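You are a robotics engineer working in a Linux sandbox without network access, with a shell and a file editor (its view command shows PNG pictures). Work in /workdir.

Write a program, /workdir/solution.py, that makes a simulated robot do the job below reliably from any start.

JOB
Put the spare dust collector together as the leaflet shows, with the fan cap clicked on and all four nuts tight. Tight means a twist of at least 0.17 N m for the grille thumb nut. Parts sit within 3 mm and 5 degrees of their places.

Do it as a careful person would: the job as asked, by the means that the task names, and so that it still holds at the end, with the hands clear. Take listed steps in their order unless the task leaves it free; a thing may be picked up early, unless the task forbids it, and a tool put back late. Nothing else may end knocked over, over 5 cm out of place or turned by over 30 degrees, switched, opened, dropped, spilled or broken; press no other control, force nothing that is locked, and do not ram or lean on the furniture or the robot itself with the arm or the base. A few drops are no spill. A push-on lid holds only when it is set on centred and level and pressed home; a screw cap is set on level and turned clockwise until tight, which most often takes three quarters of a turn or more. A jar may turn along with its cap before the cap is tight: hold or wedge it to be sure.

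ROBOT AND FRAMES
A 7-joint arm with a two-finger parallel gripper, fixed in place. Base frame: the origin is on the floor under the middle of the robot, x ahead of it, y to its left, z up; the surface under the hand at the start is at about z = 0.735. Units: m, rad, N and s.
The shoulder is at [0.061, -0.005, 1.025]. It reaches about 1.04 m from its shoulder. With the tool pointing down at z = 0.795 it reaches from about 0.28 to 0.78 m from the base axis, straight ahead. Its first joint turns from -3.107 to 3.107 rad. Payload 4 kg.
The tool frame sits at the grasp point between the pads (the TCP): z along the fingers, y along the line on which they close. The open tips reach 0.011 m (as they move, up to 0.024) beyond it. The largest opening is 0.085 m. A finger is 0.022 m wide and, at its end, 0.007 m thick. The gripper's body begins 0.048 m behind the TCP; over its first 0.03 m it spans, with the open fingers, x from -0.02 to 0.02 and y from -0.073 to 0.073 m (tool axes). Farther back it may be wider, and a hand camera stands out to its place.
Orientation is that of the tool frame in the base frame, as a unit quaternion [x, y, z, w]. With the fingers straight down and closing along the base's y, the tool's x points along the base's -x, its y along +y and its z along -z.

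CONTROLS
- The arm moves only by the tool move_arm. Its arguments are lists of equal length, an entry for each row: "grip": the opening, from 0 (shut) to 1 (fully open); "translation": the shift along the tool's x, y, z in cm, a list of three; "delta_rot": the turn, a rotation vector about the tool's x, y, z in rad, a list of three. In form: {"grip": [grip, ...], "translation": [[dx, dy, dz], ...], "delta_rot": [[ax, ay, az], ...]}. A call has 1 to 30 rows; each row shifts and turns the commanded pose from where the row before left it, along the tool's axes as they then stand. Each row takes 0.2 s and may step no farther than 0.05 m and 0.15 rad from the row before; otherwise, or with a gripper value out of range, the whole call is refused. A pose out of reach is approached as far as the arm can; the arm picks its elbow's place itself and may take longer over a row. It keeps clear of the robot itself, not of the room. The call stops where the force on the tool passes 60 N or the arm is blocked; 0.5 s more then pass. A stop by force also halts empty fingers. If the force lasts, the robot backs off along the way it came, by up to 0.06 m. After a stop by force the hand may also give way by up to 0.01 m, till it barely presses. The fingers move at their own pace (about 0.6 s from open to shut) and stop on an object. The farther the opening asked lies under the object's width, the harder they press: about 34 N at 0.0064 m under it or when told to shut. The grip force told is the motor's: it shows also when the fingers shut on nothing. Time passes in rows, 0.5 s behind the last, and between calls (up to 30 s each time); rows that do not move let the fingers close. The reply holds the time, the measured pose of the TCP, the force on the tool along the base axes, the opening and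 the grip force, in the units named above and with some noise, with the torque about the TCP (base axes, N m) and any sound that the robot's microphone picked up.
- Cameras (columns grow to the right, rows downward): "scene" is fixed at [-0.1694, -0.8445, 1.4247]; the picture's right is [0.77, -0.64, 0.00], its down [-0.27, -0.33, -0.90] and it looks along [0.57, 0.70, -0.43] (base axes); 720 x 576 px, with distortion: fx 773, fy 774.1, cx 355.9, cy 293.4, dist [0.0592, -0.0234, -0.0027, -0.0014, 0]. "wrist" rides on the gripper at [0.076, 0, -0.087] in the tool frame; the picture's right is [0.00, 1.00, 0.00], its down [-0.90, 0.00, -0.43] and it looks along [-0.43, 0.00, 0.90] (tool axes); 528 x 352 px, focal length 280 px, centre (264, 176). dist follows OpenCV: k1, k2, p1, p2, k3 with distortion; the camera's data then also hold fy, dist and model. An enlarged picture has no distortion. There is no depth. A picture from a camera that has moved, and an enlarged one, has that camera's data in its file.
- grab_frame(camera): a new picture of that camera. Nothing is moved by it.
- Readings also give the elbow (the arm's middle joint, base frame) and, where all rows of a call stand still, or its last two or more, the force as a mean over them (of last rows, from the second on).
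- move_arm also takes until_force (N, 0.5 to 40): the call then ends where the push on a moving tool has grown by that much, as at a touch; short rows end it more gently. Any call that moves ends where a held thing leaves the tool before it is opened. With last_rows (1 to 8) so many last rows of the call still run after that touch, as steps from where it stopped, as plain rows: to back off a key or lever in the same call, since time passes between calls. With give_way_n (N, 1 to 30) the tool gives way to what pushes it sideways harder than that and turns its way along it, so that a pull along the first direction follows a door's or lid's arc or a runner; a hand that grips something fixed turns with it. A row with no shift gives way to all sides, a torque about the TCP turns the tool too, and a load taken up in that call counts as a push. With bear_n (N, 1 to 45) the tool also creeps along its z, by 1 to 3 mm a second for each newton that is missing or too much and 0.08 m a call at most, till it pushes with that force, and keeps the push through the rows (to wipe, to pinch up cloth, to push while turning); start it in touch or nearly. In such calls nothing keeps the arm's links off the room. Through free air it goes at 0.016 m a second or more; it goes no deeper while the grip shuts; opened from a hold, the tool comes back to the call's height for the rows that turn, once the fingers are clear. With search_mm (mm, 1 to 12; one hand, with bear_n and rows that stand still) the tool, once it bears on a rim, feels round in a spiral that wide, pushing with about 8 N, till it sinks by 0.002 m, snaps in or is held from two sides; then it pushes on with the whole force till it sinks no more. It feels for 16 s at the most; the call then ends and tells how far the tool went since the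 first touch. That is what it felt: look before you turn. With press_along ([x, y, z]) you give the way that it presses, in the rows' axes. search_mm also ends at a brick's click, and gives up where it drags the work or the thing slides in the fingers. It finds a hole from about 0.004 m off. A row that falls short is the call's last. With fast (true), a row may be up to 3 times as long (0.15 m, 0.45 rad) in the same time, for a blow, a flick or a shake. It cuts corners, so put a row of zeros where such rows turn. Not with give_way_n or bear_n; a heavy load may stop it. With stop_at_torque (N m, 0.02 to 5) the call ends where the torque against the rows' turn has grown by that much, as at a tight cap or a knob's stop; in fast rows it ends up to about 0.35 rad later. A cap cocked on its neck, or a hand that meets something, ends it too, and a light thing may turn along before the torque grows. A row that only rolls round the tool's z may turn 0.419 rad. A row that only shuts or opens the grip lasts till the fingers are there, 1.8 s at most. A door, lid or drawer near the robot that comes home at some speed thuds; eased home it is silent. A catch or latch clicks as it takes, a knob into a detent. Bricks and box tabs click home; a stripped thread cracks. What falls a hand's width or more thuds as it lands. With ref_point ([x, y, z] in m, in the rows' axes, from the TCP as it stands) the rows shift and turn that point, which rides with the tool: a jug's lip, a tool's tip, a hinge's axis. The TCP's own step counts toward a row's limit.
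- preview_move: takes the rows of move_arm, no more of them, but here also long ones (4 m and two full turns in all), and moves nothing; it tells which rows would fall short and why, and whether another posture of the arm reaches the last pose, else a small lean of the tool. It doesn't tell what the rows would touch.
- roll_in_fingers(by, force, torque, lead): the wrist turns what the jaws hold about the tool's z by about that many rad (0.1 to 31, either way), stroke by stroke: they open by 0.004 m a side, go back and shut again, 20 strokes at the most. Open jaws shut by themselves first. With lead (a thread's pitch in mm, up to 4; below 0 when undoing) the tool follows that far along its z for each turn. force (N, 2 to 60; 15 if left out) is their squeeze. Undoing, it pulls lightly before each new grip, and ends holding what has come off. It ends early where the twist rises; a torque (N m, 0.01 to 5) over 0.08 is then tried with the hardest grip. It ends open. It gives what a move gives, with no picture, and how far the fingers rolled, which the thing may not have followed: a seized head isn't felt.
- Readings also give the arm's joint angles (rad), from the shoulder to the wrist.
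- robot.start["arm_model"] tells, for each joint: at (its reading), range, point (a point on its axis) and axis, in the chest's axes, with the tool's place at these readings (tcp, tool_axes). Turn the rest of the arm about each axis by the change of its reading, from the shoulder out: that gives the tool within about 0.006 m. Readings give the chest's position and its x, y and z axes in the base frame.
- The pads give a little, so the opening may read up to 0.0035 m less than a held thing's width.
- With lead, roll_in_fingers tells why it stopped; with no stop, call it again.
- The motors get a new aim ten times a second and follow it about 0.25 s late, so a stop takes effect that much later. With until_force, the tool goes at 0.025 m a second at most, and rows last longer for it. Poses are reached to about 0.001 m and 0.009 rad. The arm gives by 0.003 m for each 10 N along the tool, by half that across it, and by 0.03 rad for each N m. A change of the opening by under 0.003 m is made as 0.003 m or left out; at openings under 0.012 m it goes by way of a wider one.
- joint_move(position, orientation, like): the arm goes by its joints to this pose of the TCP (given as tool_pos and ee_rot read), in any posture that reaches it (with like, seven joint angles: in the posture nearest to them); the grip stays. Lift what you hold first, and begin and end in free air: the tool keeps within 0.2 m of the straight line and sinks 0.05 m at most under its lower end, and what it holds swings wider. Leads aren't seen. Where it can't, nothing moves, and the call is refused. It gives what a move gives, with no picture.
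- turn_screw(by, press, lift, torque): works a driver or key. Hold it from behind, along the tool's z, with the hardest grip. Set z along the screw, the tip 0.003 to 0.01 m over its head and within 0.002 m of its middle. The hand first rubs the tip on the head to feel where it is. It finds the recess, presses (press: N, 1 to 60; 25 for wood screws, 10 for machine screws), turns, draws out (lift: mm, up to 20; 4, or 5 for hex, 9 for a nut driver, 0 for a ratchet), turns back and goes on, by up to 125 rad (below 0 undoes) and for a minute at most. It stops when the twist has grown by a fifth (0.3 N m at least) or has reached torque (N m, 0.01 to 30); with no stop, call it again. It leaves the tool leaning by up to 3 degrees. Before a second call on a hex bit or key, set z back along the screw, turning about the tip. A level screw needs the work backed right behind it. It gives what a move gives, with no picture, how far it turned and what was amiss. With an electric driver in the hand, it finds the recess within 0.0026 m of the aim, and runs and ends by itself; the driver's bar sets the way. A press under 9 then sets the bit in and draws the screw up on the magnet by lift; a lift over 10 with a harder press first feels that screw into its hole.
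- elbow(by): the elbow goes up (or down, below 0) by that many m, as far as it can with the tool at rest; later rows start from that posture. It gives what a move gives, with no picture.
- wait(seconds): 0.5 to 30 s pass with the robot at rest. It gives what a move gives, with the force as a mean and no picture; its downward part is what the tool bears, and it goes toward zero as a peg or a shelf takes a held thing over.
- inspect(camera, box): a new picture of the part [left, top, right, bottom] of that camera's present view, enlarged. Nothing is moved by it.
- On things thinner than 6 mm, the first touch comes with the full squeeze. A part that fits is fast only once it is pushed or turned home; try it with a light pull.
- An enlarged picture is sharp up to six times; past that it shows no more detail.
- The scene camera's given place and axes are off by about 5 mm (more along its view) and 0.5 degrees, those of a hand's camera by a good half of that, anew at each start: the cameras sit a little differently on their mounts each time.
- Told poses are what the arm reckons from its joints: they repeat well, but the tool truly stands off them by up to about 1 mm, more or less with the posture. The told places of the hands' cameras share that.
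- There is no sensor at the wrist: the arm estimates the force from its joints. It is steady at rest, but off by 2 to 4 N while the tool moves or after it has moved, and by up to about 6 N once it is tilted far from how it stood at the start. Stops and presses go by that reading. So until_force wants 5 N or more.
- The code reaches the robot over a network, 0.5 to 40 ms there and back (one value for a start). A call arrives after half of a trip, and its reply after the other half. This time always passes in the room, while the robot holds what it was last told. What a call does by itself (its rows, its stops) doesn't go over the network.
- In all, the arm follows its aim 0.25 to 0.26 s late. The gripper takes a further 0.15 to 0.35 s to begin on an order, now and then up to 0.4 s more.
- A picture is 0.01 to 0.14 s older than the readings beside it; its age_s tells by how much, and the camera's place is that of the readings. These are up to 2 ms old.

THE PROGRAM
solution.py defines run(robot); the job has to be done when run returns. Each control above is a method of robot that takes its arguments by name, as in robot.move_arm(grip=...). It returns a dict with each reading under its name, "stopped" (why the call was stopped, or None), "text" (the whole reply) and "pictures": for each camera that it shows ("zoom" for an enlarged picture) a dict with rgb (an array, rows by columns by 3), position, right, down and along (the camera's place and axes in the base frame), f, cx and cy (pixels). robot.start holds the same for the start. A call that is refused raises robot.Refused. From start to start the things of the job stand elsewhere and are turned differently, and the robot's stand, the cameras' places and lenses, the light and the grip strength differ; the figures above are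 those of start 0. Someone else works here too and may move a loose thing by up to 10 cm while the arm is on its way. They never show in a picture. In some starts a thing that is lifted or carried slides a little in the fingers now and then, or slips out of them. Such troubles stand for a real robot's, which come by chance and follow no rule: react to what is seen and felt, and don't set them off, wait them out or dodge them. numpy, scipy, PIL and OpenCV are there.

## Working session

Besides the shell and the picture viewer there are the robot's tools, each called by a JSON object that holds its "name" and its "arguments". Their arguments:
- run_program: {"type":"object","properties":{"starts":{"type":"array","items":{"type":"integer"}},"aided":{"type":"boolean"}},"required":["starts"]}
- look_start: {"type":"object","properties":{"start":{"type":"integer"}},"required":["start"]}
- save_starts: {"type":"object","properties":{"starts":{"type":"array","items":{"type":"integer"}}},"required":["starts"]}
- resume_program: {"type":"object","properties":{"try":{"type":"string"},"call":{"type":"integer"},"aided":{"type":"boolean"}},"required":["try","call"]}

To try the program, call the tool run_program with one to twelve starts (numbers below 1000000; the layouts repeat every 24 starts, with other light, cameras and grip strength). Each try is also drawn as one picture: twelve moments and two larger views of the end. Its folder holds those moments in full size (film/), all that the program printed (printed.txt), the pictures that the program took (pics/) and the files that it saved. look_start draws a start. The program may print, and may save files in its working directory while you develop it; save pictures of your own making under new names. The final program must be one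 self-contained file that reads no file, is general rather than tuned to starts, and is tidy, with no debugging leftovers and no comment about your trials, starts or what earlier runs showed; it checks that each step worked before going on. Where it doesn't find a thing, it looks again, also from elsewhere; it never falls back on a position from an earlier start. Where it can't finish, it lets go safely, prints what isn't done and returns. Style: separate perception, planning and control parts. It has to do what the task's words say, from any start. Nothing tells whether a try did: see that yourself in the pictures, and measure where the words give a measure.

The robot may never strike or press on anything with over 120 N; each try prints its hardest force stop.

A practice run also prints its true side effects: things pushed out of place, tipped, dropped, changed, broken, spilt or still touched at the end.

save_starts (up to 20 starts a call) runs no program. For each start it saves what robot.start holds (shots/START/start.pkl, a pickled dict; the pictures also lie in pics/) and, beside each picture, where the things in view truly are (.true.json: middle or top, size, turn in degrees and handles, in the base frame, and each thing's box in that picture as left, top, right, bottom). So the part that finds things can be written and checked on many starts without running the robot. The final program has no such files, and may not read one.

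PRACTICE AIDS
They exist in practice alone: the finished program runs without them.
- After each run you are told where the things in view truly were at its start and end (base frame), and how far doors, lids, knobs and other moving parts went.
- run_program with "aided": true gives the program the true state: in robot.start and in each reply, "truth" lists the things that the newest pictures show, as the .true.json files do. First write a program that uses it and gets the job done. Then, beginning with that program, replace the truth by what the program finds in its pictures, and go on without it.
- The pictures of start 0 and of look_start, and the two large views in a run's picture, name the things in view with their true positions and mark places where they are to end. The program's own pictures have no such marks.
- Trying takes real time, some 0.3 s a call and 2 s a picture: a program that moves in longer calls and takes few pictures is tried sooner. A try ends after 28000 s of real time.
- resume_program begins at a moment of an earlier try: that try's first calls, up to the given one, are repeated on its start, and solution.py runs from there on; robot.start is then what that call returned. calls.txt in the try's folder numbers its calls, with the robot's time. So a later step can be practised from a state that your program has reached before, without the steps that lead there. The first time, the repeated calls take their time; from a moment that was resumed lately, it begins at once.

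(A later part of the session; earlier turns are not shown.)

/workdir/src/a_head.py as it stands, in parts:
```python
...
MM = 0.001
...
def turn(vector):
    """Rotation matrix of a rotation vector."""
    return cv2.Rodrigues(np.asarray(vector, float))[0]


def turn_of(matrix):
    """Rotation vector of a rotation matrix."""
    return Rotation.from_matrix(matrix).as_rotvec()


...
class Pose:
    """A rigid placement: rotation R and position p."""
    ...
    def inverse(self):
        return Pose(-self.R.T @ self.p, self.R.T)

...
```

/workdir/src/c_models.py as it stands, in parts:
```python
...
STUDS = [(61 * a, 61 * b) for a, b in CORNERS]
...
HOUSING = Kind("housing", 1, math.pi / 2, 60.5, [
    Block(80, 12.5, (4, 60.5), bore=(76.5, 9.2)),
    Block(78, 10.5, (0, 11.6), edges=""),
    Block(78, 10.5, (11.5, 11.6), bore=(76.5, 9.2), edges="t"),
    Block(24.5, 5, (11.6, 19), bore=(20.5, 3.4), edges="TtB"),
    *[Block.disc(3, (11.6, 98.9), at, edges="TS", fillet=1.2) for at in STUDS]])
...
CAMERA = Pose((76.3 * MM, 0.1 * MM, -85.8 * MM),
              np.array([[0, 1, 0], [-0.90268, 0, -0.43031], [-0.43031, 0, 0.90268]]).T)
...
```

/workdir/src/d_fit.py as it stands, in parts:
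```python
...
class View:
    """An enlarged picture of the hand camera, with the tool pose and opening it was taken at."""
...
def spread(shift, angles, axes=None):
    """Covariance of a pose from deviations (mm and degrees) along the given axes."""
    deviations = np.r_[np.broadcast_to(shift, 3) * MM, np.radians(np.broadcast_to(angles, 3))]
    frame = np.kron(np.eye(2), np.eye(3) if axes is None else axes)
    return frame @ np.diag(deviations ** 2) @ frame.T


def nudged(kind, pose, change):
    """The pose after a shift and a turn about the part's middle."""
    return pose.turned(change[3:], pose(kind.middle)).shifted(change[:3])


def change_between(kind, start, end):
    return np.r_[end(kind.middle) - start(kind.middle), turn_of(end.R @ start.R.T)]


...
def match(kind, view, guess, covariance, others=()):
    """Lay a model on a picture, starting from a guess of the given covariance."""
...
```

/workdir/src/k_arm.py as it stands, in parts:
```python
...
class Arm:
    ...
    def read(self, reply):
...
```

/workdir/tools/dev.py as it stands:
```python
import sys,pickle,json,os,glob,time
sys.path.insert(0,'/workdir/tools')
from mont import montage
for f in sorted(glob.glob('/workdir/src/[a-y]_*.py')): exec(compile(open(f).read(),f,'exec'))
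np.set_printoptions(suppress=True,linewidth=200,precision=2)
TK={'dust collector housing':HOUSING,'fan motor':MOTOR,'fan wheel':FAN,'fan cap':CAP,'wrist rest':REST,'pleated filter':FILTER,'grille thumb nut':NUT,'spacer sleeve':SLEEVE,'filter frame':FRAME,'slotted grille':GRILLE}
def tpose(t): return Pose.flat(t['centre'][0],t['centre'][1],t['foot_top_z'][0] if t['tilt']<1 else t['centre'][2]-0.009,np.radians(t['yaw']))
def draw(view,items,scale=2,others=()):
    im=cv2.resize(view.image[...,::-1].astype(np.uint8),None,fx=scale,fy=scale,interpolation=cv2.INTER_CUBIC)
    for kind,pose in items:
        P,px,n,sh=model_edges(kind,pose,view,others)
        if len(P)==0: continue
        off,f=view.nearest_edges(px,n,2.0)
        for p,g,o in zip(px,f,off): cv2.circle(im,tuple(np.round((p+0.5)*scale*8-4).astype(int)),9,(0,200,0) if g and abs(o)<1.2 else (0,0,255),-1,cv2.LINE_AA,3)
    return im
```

```bash
cd /workdir && cat tools/mont.py && cat runs/008_start28/printed.txt | head -60 && python3 -c "
import sys; sys.path.insert(0,'tools')
exec(open('tools/dev.py').read())
D=pickle.load(open('runs/008_start28/log.pkl','rb'))
print(len(D['log']))
for t in D['truth']: print(t)
ims=[e['pic']['rgb'][...,::-1] for e in D['log']]
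rows=[np.hstack(ims[i:i+3]) for i in (0,3,6)]
cv2.imwrite('view/s28a.png',np.vstack(rows))
rows=[np.hstack(ims[i:i+3]) for i in (9,12,15)]
cv2.imwrite('view/s28b.png',np.vstack(rows))
"
```

```text
import sys, cv2, numpy as np
def montage(ims, cols, scale=1.0):
    h=max(i.shape[0] for i in ims); w=max(i.shape[1] for i in ims)
    rows=(len(ims)+cols-1)//cols
    M=np.zeros((rows*h,cols*w,3),np.uint8)
    for k,i in enumerate(ims):
        if i.ndim==2: i=cv2.cvtColor(i,cv2.COLOR_GRAY2BGR)
        M[(k//cols)*h:(k//cols)*h+i.shape[0],(k%cols)*w:(k%cols)*w+i.shape[1]]=i
    if scale!=1: M=cv2.resize(M,None,fx=scale,fy=scale,interpolation=cv2.INTER_AREA if scale<1 else cv2.INTER_CUBIC)
    return M
if __name__=='__main__':
    out=sys.argv[1]; cols=int(sys.argv[2]); sc=float(sys.argv[3])
    cv2.imwrite(out,montage([cv2.imread(p) for p in sys.argv[4:]],cols,sc))
{'shoulder': array([ 0.06 , -0.   ,  1.025]), 'upper': np.float64(0.4207851037883358), 'fore': np.float64(0.3143007487350451), 'hand': np.float64(0.30950028072495), 'longest': np.float64(0.7130858525233809)}
oblique 0.010365886968646367
go [ 0.407 -0.46   1.049] ok True  err [ 0.603 -0.262 -0.443] q [-1.232  0.75  -0.49   0.838  0.099  1.621  1.611] ik [-1.044  0.706  0.     0.848 -0.225  1.638  1.783] 8.3
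oblique 0.010365886968667788
go [ 0.431 -0.186  1.049] ok True  err [0.216 0.179 0.357] q [-1.126  0.391 -0.728  1.492  0.028  1.377  1.672] ik [-0.626  0.303  0.     1.511 -0.222  1.401  1.921] 10.5
oblique 0.010365886968646367
go [0.472 0.106 1.049] ok True  err [-0.822  0.477  0.557] q [-0.501  0.476 -0.934  1.454  0.148  1.398  1.559] ik [ 0.092  0.327  0.     1.478 -0.223  1.409  1.912] 12.8
oblique 0.010365886968646367
go [0.494 0.411 1.049] ok True  err [-0.275  0.133  1.557] q [ 0.4    0.88  -0.841  0.693  0.389  1.716  1.492] ik [ 0.643  0.781  0.     0.705 -0.227  1.702  1.759] 15.4
oblique 0.30018179853831867
go [0.458 0.594 1.036] ok True  err [-0.031  0.157  1.256] q [ 0.66   0.983 -0.874  0.562  0.483  1.456  1.571] ik [ 0.858  0.88   0.     0.592 -0.289  1.427  1.816] 17.3
oblique 0.5500957933359495
go [0.656 0.546 1.005] ok True  err [-0.319 -0.51   1.035] q [ 0.424  1.066 -0.843  0.585  0.478  1.108  1.649] ik [ 0.618  0.969  0.     0.607 -0.372  1.095  1.924] 19.4
oblique 0.30018179853831867
go [0.68  0.352 1.036] ok True  err [-0.435 -0.516  0.356] q [ 0.185  0.962 -0.84   0.606  0.44   1.426  1.573] ik [ 0.393  0.87   0.     0.614 -0.289  1.417  1.82 ] 21.2
oblique 0.10054216899449753
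go [0.705 0.096 1.048] ok True  err [ 0.074 -0.048 -0.535] q [-0.141  0.949 -0.791  0.52   0.4    1.691  1.548] ik [ 0.032  0.873  0.     0.53  -0.247  1.685  1.753] 23.5
oblique 0.10054216899449753
go [ 0.679 -0.182  1.048] ok True  err [-0.512 -0.558 -0.735] q [-0.586  0.925 -0.754  0.569  0.358  1.667  1.559] ik [-0.402  0.845  0.     0.587 -0.247  1.657  1.762] 25.8
oblique 0.27055597566004225
go [ 0.644 -0.4    1.044] ok True  err [-0.027 -0.439 -0.445] q [-0.806  0.932 -0.623  0.522  0.396  1.51   1.517] ik [-0.661  0.875  0.     0.543 -0.138  1.486  1.674] 27.9
go [0.66  0.219 1.018] ok True  err [ 0.186  0.852 -0.065] q [ 0.099  1.007 -0.948  0.525  0.66   1.77   2.454] ik [ 0.293  0.895  0.     0.554 -0.118  1.701  2.701] 32.0
go [0.652 0.188 0.983] ok True  err [ 0.226 -0.038 -0.449] q [-0.093  0.913 -0.82   0.869  0.401  1.471  1.21 ] ik [ 0.194  0.794  0.     0.889 -0.231  1.446  1.531] 35.0
go [0.595 0.224 1.014] ok True  err [0.263 0.245 0.107] q [ 0.133  0.562 -0.461  1.279  0.29   1.141 -0.202] ik [ 0.397  0.518  0.     1.291  0.     1.118 -0.   ] 38.1
go [0.609 0.29  0.983] ok True  err [ 0.617  0.545 -0.449] q [ 0.571  0.798 -0.065  0.887  0.274  1.449 -1.548] ik [ 0.6    0.795  0.     0.888  0.231  1.447 -1.531] 41.3
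go [0.637 0.274 1.018] ok True  err [ 0.557 -0.147 -0.085] q [ 0.539  0.894  0.161  0.557 -0.007  1.7   -2.658] ik [ 0.501  0.896  0.     0.554  0.118  1.702 -2.701] 44.3
go [0.586 0.226 0.982] ok True  err [ 0.155 -0.382  0.04 ] q [ 0.443  0.445  0.058  1.559 -0.037  0.791 -2.578] ik [ 0.409  0.444  0.     1.56   0.006  0.787 -2.615] 46.0
go [0.672 0.18  0.979] ok True  err [-0.121 -0.789 -0.095] q [ 0.03   0.993 -0.281  0.576 -0.159  1.672 -1.384] ik [ 0.104  0.976  0.     0.585 -0.385  1.693 -1.304] 48.8
go [0.618 0.31  0.979] ok True  err [0.317 0.046 0.005] q [ 0.578  1.007 -0.438  0.576  0.738  1.756  1.196] ik [0.69  0.975 0.    0.586 0.385 1.693 1.303] 54.6
go [0.59  0.216 0.982] ok True  err [ 0.297 -0.272  0.675] q [-0.18   0.618 -0.932  1.539  0.693  0.93   2.086] ik [ 0.385  0.444  0.     1.561 -0.006  0.786  2.616] 57.3
19
{'name': 'dust collector housing', 'centre': [0.645, 0.245, 0.784], 'size': [0.16, 0.16, 0.099], 'yaw': -16.0, 'tilt': 0, 'foot_top_z': [0.735, 0.834]}
{'name': 'fan motor', 'centre': [0.57, 0.499, 0.76], 'size': [0.04, 0.04, 0.043], 'yaw': -43.0, 'tilt': 0, 'foot_top_z': [0.739, 0.782]}
{'name': 'fan wheel', 'centre': [0.679, 0.479, 0.748], 'size': [0.096, 0.096, 0.017], 'yaw': -90.0, 'tilt': 0, 'foot_top_z': [0.739, 0.756]}
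{'name': 'spacer sleeve', 'centre': [0.678, 0.077, 0.764], 'size': [0.016, 0.016, 0.05], 'yaw': -42.0, 'tilt': 0, 'foot_top_z': [0.739, 0.789]}
{'name': 'spacer sleeve', 'centre': [0.59, -0.065, 0.764], 'size': [0.016, 0.016, 0.05], 'yaw': -171.0, 'tilt': 0, 'foot_top_z': [0.739, 0.789]}
{'name': 'spacer sleeve', 'centre': [0.777, 0.141, 0.76], 'size': [0.016, 0.016, 0.05], 'yaw': 46.0, 'tilt': 0, 'foot_top_z': [0.735, 0.785]}
{'name': 'spacer sleeve', 'centre': [0.584, -0.121, 0.764], 'size': [0.016, 0.016, 0.05], 'yaw': 3.0, 'tilt': 0, 'foot_top_z': [0.739, 0.789]}
{'name': 'filter frame', 'centre': [0.58, 0.628, 0.75], 'size': [0.16, 0.16, 0.023], 'yaw': -178.0, 'tilt': 0, 'foot_top_z': [0.739, 0.762]}
{'name': 'pleated filter', 'centre': [0.414, 0.58, 0.743], 'size': [0.04, 0.096, 0.017], 'yaw': 162.0, 'tilt': 0, 'foot_top_z': [0.735, 0.752]}
{'name': 'pleated filter', 'centre': [0.564, -0.198, 0.747], 'size': [0.04, 0.096, 0.017], 'yaw': 113.0, 'tilt': 0, 'foot_top_z': [0.739, 0.756]}
{'name': 'slotted grille', 'centre': [0.782, -0.172, 0.754], 'size': [0.16, 0.16, 0.018], 'yaw': -120.0, 'tilt': 4, 'foot_top_z': [0.737, 0.772]}
{'name': 'wrist rest', 'centre': [0.763, 0.482, 0.751], 'size': [0.084, 0.03, 0.024], 'yaw': -90.0, 'tilt': 0, 'foot_top_z': [0.739, 0.763]}
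{'name': 'fan cap', 'centre': [0.4, 0.429, 0.74], 'size': [0.019, 0.019, 0.01], 'yaw': -90.0, 'tilt': 0, 'foot_top_z': [0.735, 0.746]}
{'name': 'grille thumb nut', 'centre': [0.577, 0.078, 0.746], 'size': [0.025, 0.025, 0.014], 'yaw': 171.0, 'tilt': 0, 'foot_top_z': [0.739, 0.753]}
{'name': 'grille thumb nut', 'centre': [0.667, -0.01, 0.746], 'size': [0.025, 0.025, 0.014], 'yaw': 120.0, 'tilt': 0, 'foot_top_z': [0.739, 0.753]}
{'name': 'grille thumb nut', 'centre': [0.405, -0.139, 0.742], 'size': [0.025, 0.025, 0.014], 'yaw': -92.0, 'tilt': 0, 'foot_top_z': [0.735, 0.749]}
```

View /workdir/view/s28a.png

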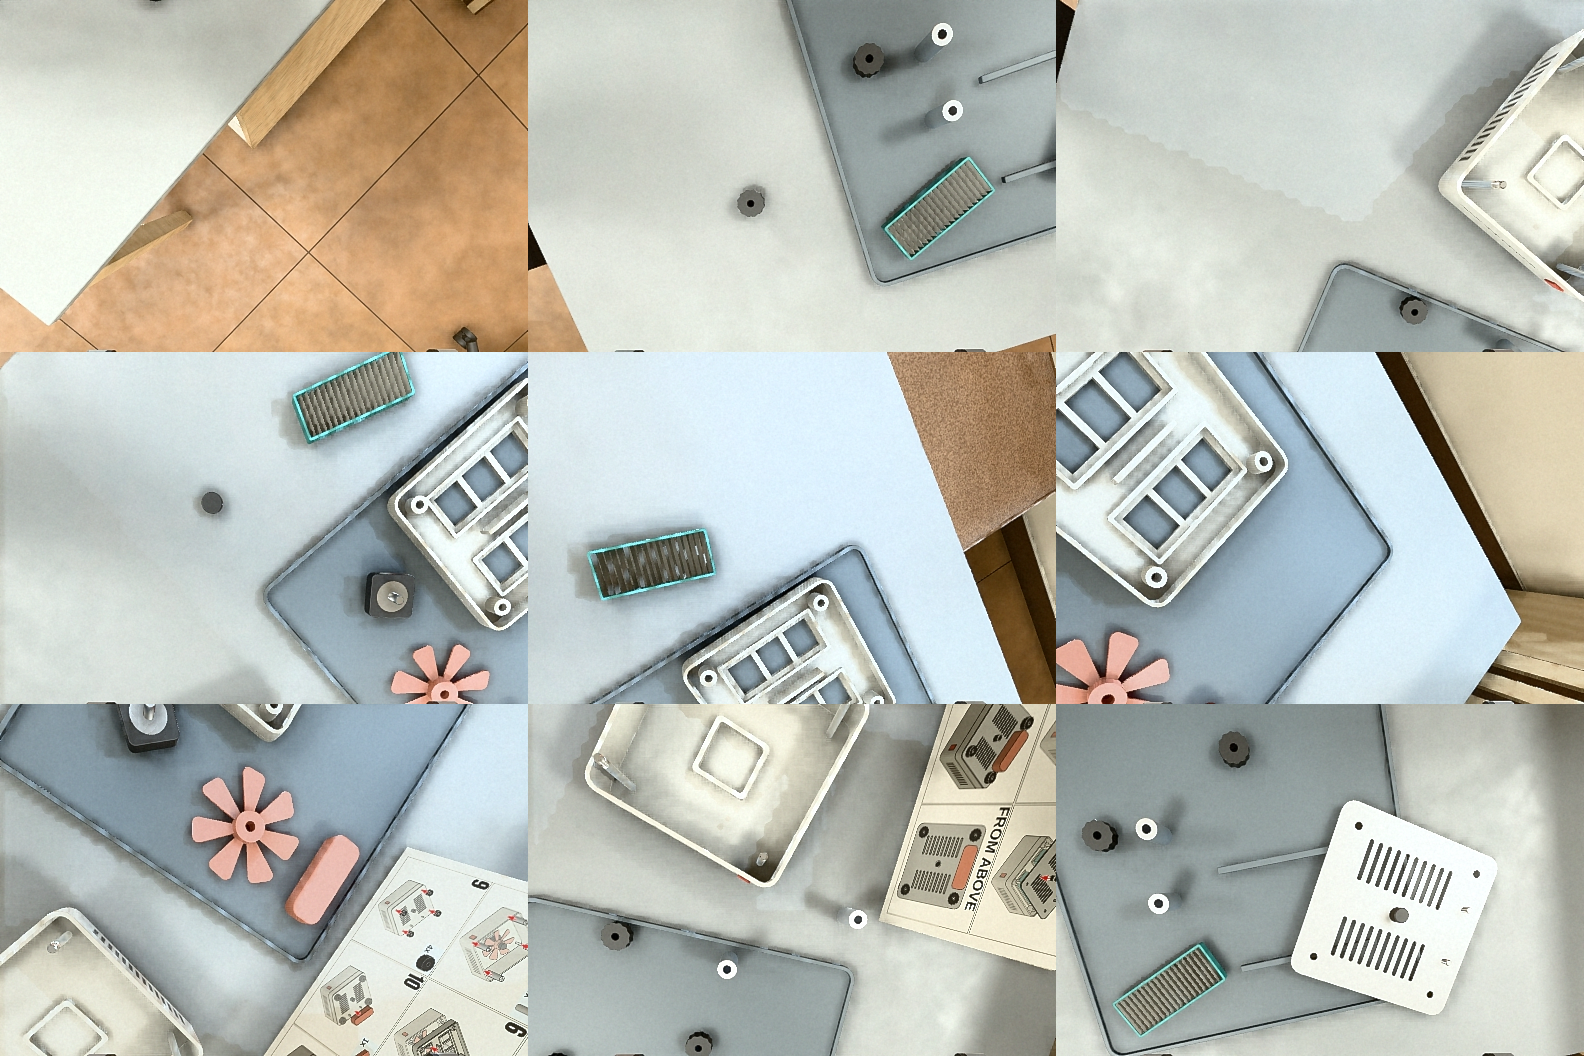

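View /workdir/view/s28b.png

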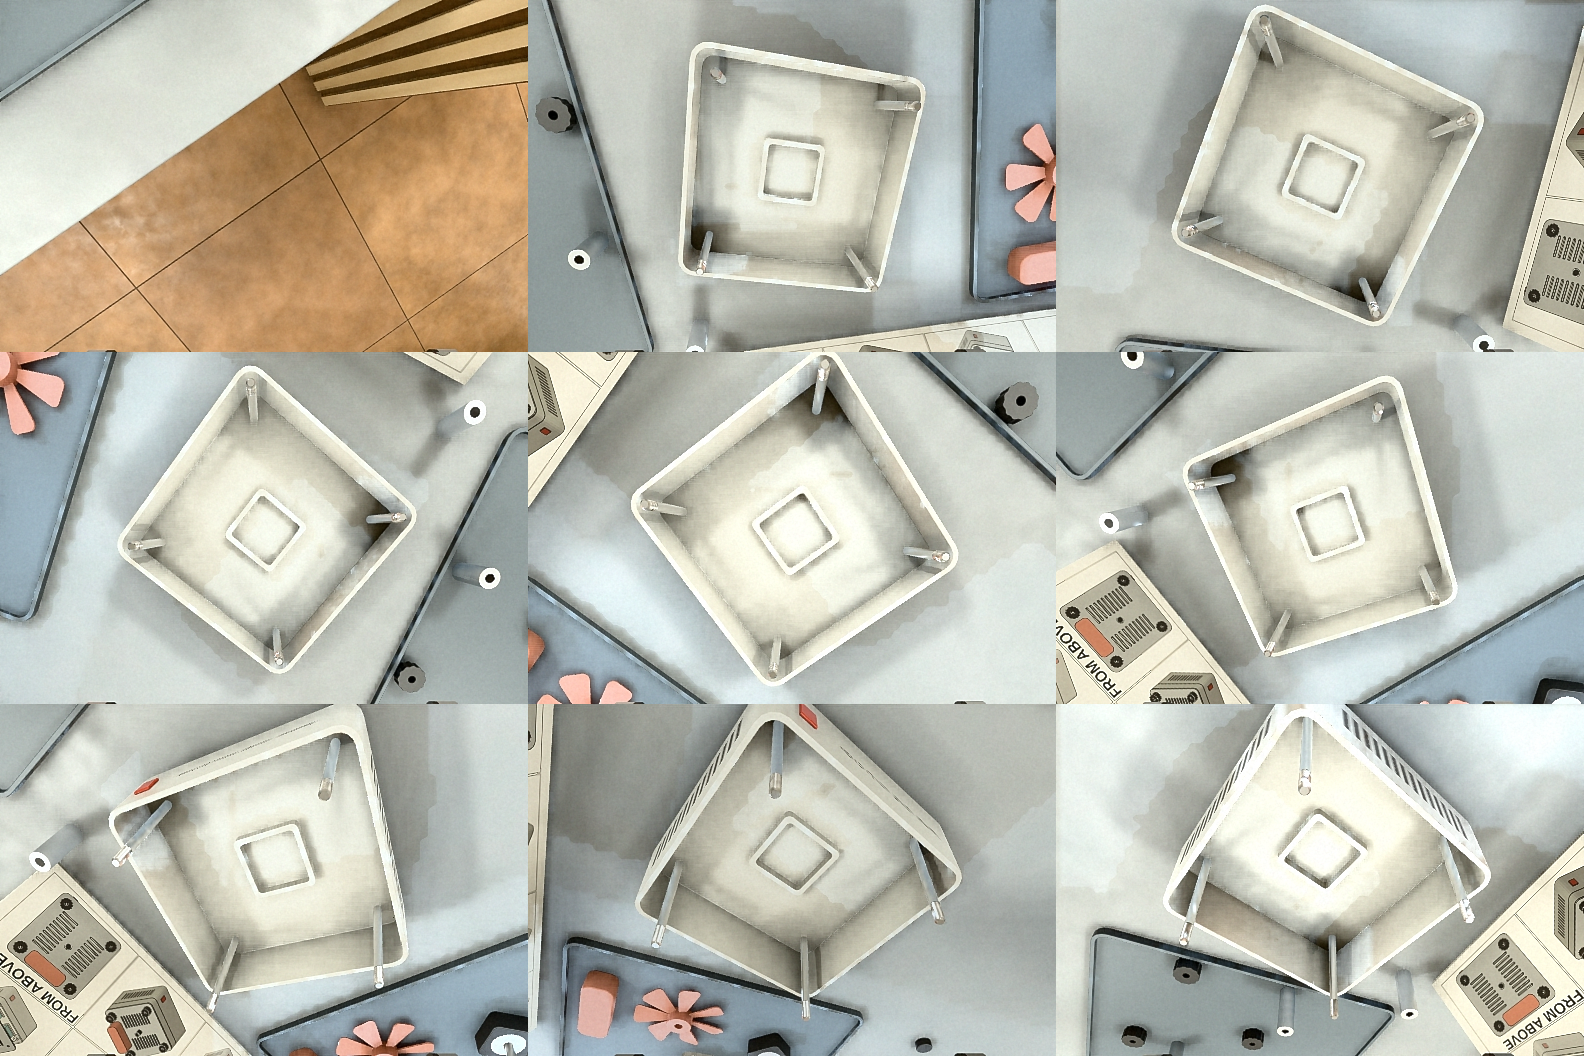

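```bash
cd /workdir && cat > tools/t_cal.py <<'EOF'
exec(open('/workdir/tools/dev.py').read())
from scipy.optimize import least_squares
D=pickle.load(open(sys.argv[1],'rb'))
H0=tpose([t for t in D['truth'] if 'housing' in t['name']][0])
E=[e for e in D['log'] if e['tag'] in('calib','tilt')]
views=[View(e['pic'],Pose(),e['width']) for e in E]
M=[]
for v in views:
    m=match(HOUSING,v,H0,spread(4,1.5)); m=match(HOUSING,v,m.pose,spread(2,1.))
    M.append(m); print(m.support,m.share,(m.pose.p-H0.p)*1000,np.degrees(turn_of(m.pose.R@H0.R.T)),np.sqrt(np.diag(m.covariance))*1000)
def solve(idx,zs=1.0,verbose=False):
    loc=[views[i].told.inverse()@M[i].pose for i in idx]
    W=[np.linalg.cholesky(np.linalg.inv(M[i].covariance+spread(0.25,0.04))).T for i in idx]
    def un(x): return Pose(x[:3],turn(x[3:6])),nudged(HOUSING,H0,x[6:])
    def res(x):
        mo,H=un(x)
        r=[w@change_between(HOUSING,H,views[i].told@mo@l) for i,l,w in zip(idx,loc,W)]
        return np.r_[np.concatenate(r),x[:3]/0.003,x[3:6]/0.005,(H.p[2]-0.735)/(zs*MM),x[9:11]/0.002]
    s=least_squares(res,np.zeros(12),x_scale=1e-3)
    C=np.linalg.inv(s.jac.T@s.jac)
    mo,H=un(s.x)
    tcp=(CAMERA@mo@CAMERA.inverse())([0,0,0.02])-[0,0,0.02]
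    print(idx,'mount',s.x[:6]*1000,'sd',np.sqrt(np.diag(C))[:6]*1000,'H',s.x[6:]*1000,'tcp shift',tcp*1000,'chi',2*s.cost/len(s.fun))
    if verbose:
        for i,l in zip(idx,loc): print('  ',change_between(HOUSING,H,views[i].told@mo@l)*1000)
solve(list(range(9)),100,True); solve(list(range(9)),0.3); solve([0,1,2,3,4],0.3); solve([0,2,4],0.3); solve([1,3],0.3); solve([5,6,7,8],100); solve([5,6,7,8],0.3)
EOF
python3 tools/t_cal.py runs/008_start28/log.pkl
```

```text
0.8985507246376812 1.0 [ 2.97  2.71 -3.89] [ 0.01 -0.06 -0.25] [0.08 0.08 0.25 2.62 2.61 1.07]
0.8967136150234741 1.0 [ 2.64 -1.6  -4.3 ] [-0.13 -0.03 -0.27] [0.07 0.07 0.2  2.49 2.36 0.8 ]
0.8967136150234741 1.0 [-1.04 -2.49 -4.41] [-0.08  0.1  -0.28] [0.08 0.07 0.23 2.88 2.69 0.88]
0.8769230769230769 0.9917840375586855 [-3.02  0.46 -4.63] [-0.04  0.16 -0.28] [0.07 0.07 0.2  2.69 2.44 0.82]
0.8972188633615478 1.0 [ 0.3   3.75 -4.82] [ 0.09 -0.07 -0.21] [0.08 0.08 0.24 2.62 2.72 1.08]
0.8788888888888889 0.9933774834437086 [ 0.85  4.88 -3.58] [ 0.08  0.09 -0.24] [0.09 0.08 0.22 1.63 2.05 0.95]
0.927519818799547 0.982202447163515 [-3.39  3.42 -2.74] [ 0.11  0.01 -0.31] [0.07 0.11 0.2  1.68 1.64 0.91]
0.8718820861678005 0.9821826280623608 [ 3.48 -2.46 -3.01] [-0.06  0.06 -0.3 ] [0.07 0.11 0.2  1.69 1.64 1.01]
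0.8762541806020067 1.0 [ 4.35  2.7  -2.44] [-0.08 -0.03 -0.29] [0.1  0.06 0.2  1.86 1.88 1.05]
[0, 1, 2, 3, 4, 5, 6, 7, 8] mount [-2.05 -0.69 -4.31  1.29 -1.14  1.94] sd [0.35 0.31 0.3  0.74 1.4  1.98] H [ 0.09  0.45 -0.59  0.09  0.76 -6.92] tcp shift [ 2.62 -2.24 -3.5 ] chi 0.25162276213725804
   [-0.19  0.    0.11 -0.09 -0.33  0.38]
   [ 0.04 -0.25  0.35 -1.2  -0.42  0.12]
   [-0.    0.04  0.21 -0.42  0.08 -0.14]
   [ 0.03 -0.12  0.02 -1.36  0.67 -0.1 ]
   [ 0.05 -0.06 -0.35  0.5  -1.55  0.92]
   [-0.05  0.28 -0.14  0.89  1.69  0.25]
   [ 0.16  0.05 -0.04  0.43 -0.39 -0.71]
   [-0.19 -0.05 -0.32  0.38  0.19 -0.54]
   [ 0.17  0.1   0.19 -0.79  0.25 -0.05]
[0, 1, 2, 3, 4, 5, 6, 7, 8] mount [-2.05 -0.52 -4.58  1.36 -1.14  1.94] sd [0.35 0.28 0.22 0.74 1.4  1.98] H [ 0.06  0.44 -0.26  0.08  0.78 -6.91] tcp shift [ 2.59 -2.24 -3.81] chi 0.27847648844877715
[0, 1, 2, 3, 4] mount [-1.97 -0.46 -4.69  1.58 -0.89 -0.25] sd [0.41 0.4  0.33 1.14 1.71 4.54] H [ 0.04  0.36 -0.07 -0.5   0.36 -4.55] tcp shift [ 2.6  -2.08 -3.92] chi 0.20477129505915204
[0, 2, 4] mount [-2.02 -0.31 -4.77  1.72 -0.64 -0.13] sd [0.57 0.55 0.36 1.53 2.09 4.63] H [ 0.    0.44 -0.04 -0.19  0.15 -4.46] tcp shift [ 2.52 -2.1  -4.04] chi 0.1955204831606715
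[1, 3] mount [-1.82 -0.58 -4.63  1.58 -1.3  -0.3 ] sd [0.57 0.56 0.39 1.72 1.99 4.9 ] H [ 0.14  0.26 -0.04 -0.5   0.48 -4.75] tcp shift [ 2.68 -1.98 -3.81] chi 0.180881709102281
[5, 6, 7, 8] mount [-2.   -1.3  -3.79  1.25 -1.16  1.95] sd [0.73 0.73 0.67 0.98 2.96 2.88] H [ 0.1   0.58 -1.46  0.46  0.86 -7.19] tcp shift [ 2.94 -2.19 -2.77] chi 0.2240229399113461
[5, 6, 7, 8] mount [-1.99 -0.39 -4.72  1.22 -1.19  1.99] sd [0.73 0.39 0.26 0.98 2.96 2.88] H [ 0.07  0.57 -0.14  0.45  0.89 -7.24] tcp shift [ 2.51 -2.19 -4.  ] chi 0.291762701718022
```

```bash
cd /workdir
python3 - <<'EOF'
exec(open('/workdir/tools/dev.py').read())
for s in range(24):
    st=pickle.load(open(f'shots/{s}/start.pkl','rb'))
    f=sorted(glob.glob(f'shots/{s}/pics/*scene*.true.json'))[0]
    T=json.load(open(f)); T=T['things'] if isinstance(T,dict) else T
    H=tpose([t for t in T if 'housing' in t['name']][0])
    r=[np.hypot(*(H([a*MM,b*MM,0])[:2]-[0.06,0])) for a,b in STUDS]
    g={t['name']:t for t in T}
    def d(n):
        t=g.get(n)
        return f"({t['centre'][0]:.2f},{t['centre'][1]:.2f},{t['yaw']:4.0f})" if t else '-'
    print(s,'H',d('dust collector housing'),f'far stud {max(r):.3f} near {min(r):.3f}','frame',d('filter frame'),'grille',d('slotted grille'),'rest',d('wrist rest'),'fan',d('fan wheel'),np.round(st['tool_pos'],2),np.round(st['chest position'],3))
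EOF
```

```text
0 H (0.65,0.17,-173) far stud 0.687 near 0.547 frame (0.68,0.61, -89) grille (0.74,-0.20,-169) rest (0.75,0.45, -89) fan (0.66,0.46, -35) [0.43 0.22 1.07] [ 0.   -0.    1.02]
1 H (0.56,0.13, 137) far stud 0.597 near 0.429 frame (0.69,0.55, -90) grille (0.69,-0.25, -90) rest (0.76,0.38, -90) fan (0.68,0.38, -90) [0.53 0.14 1.08] [ 0.   -0.    1.02]
2 H (0.57,0.17, 174) far stud 0.616 near 0.454 frame (0.69,0.55, -90) grille (0.71,-0.27, 107) rest (0.76,0.38, -90) fan (0.68,0.38, -90) [0.34 0.31 1.08] [-0.    0.    1.02]
3 H (0.62,0.13,-164) far stud 0.639 near 0.512 frame (0.69,0.55, -90) grille (0.75,-0.26, -86) rest (0.76,0.38, -90) fan (0.65,0.40, 174) [0.45 0.1  1.05] [0.   0.   1.02]
4 H (0.65,0.24, -16) far stud 0.720 near 0.549 frame (0.58,0.63,-178) grille (0.78,-0.17,-120) rest (0.76,0.48, -90) fan (0.68,0.48, -90) [ 0.53 -0.1   1.03] [-0.   -0.    1.02]
5 H (0.64,0.11, -17) far stud 0.671 near 0.507 frame (0.69,0.50, -90) grille (0.73,-0.32,  79) rest (0.76,0.33, -90) fan (0.62,0.33,-101) [0.48 0.25 1.07] [ 0.   -0.    1.02]
6 H (0.64,0.08, 146) far stud 0.674 near 0.502 frame (0.69,0.50, -90) grille (0.73,-0.32,-157) rest (0.76,0.33, -90) fan (0.68,0.33, -90) [0.42 0.18 1.05] [ 0.   -0.    1.02]
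7 H (0.58,0.16, -89) far stud 0.621 near 0.471 frame (0.69,0.55, -90) grille (0.66,-0.27, -95) rest (0.76,0.38, -90) fan (0.68,0.38, -90) [0.4  0.27 0.99] [-0.    0.    1.02]
8 H (0.55,-0.07,  13) far stud 0.575 near 0.417 frame (0.69,0.35, -90) grille (0.77,-0.48,  95) rest (0.76,0.18, -90) fan (0.68,0.18, -90) [ 0.34 -0.36  1.03] [-0.   -0.    1.02]
9 H (0.71,0.00, 139) far stud 0.737 near 0.565 frame (0.73,0.39,  72) grille (0.79,-0.43, -47) rest (0.81,0.23, -90) fan (0.73,0.23, -90) [ 0.36 -0.29  1.04] [-0.   -0.    1.02]
10 H (0.59,0.10, -42) far stud 0.624 near 0.453 frame (0.74,0.50, -92) grille (0.75,-0.25, -97) rest (0.80,0.33, -92) fan (0.72,0.33, -92) [0.34 0.31 1.01] [ 0.   -0.    1.02]
11 H (0.60,0.23, -96) far stud 0.675 near 0.509 frame (0.69,0.60, -90) grille (0.75,-0.21, 179) rest (0.76,0.43, -90) fan (0.67,0.42,  14) [0.48 0.25 1.05] [0.   0.   1.02]
12 H (0.62,0.22,  20) far stud 0.666 near 0.542 frame (0.69,0.60, -90) grille (0.78,-0.23,  67) rest (0.76,0.43, -90) fan (0.63,0.43,  83) [ 0.52 -0.08  1.02] [ 0.   -0.    1.02]
13 H (0.65,0.13,  -1) far stud 0.676 near 0.529 frame (0.69,0.55, -90) grille (0.69,-0.25, -90) rest (0.76,0.38, -90) fan (0.68,0.38, -90) [0.36 0.28 1.  ] [-0.    0.    1.02]
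14 H (0.60,0.11,-174) far stud 0.617 near 0.484 frame (0.69,0.50, -90) grille (0.72,-0.32,  -8) rest (0.76,0.33, -90) fan (0.68,0.33, -90) [0.49 0.24 1.02] [ 0.   -0.    1.02]
15 H (0.54,0.16, 132) far stud 0.584 near 0.424 frame (0.69,0.55, -90) grille (0.69,-0.25, -90) rest (0.76,0.38, -90) fan (0.66,0.40,-172) [0.52 0.04 1.03] [0.   0.   1.02]
16 H (0.55,0.26, -38) far stud 0.637 near 0.477 frame (0.63,0.64,   0) grille (0.69,-0.15, -90) rest (0.76,0.48, -90) fan (0.68,0.48, -90) [0.44 0.31 1.06] [0.   0.   1.02]
17 H (0.52,0.08, 118) far stud 0.549 near 0.395 frame (0.69,0.50, -90) grille (0.73,-0.29,-147) rest (0.76,0.33, -90) fan (0.68,0.33, -90) [0.54 0.04 1.02] [0.   0.   1.02]
18 H (0.71,0.13, 164) far stud 0.744 near 0.580 frame (0.72,0.54, -86) grille (0.79,-0.22,  87) rest (0.80,0.37, -86) fan (0.68,0.37, 104) [ 0.45 -0.1   1.04] [-0.    0.    1.02]
19 H (0.62,0.07,   2) far stud 0.635 near 0.504 frame (0.69,0.45, -90) grille (0.69,-0.35, -90) rest (0.76,0.28, -90) fan (0.64,0.28, -56) [0.45 0.16 1.07] [-0.    0.    1.02]
20 H (0.62,0.35,-153) far stud 0.730 near 0.598 frame (0.69,0.75, -90) grille (0.74,-0.08, 160) rest (0.76,0.58, -90) fan (0.65,0.58, -49) [0.47 0.   1.08] [ 0.   -0.    1.02]
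21 H (0.62,0.08,-116) far stud 0.646 near 0.477 frame (0.69,0.50, -90) grille (0.69,-0.30, -90) rest (0.76,0.33, -90) fan (0.68,0.33, -90) [0.48 0.   1.06] [0.   0.   1.02]
22 H (0.54,0.25,   2) far stud 0.624 near 0.462 frame (0.69,0.65, -90) grille (0.69,-0.17, -90) rest (0.76,0.48, -90) fan (0.68,0.48, -90) [0.44 0.13 1.01] [0.   0.   1.02]
23 H (0.59,0.11, -22) far stud 0.631 near 0.462 frame (0.61,0.49,  -4) grille (0.79,-0.31, 161) rest (0.74,0.44, -90) fan (0.68,0.33, -90) [0.53 0.15 0.99] [ 0.   -0.    1.02]
```

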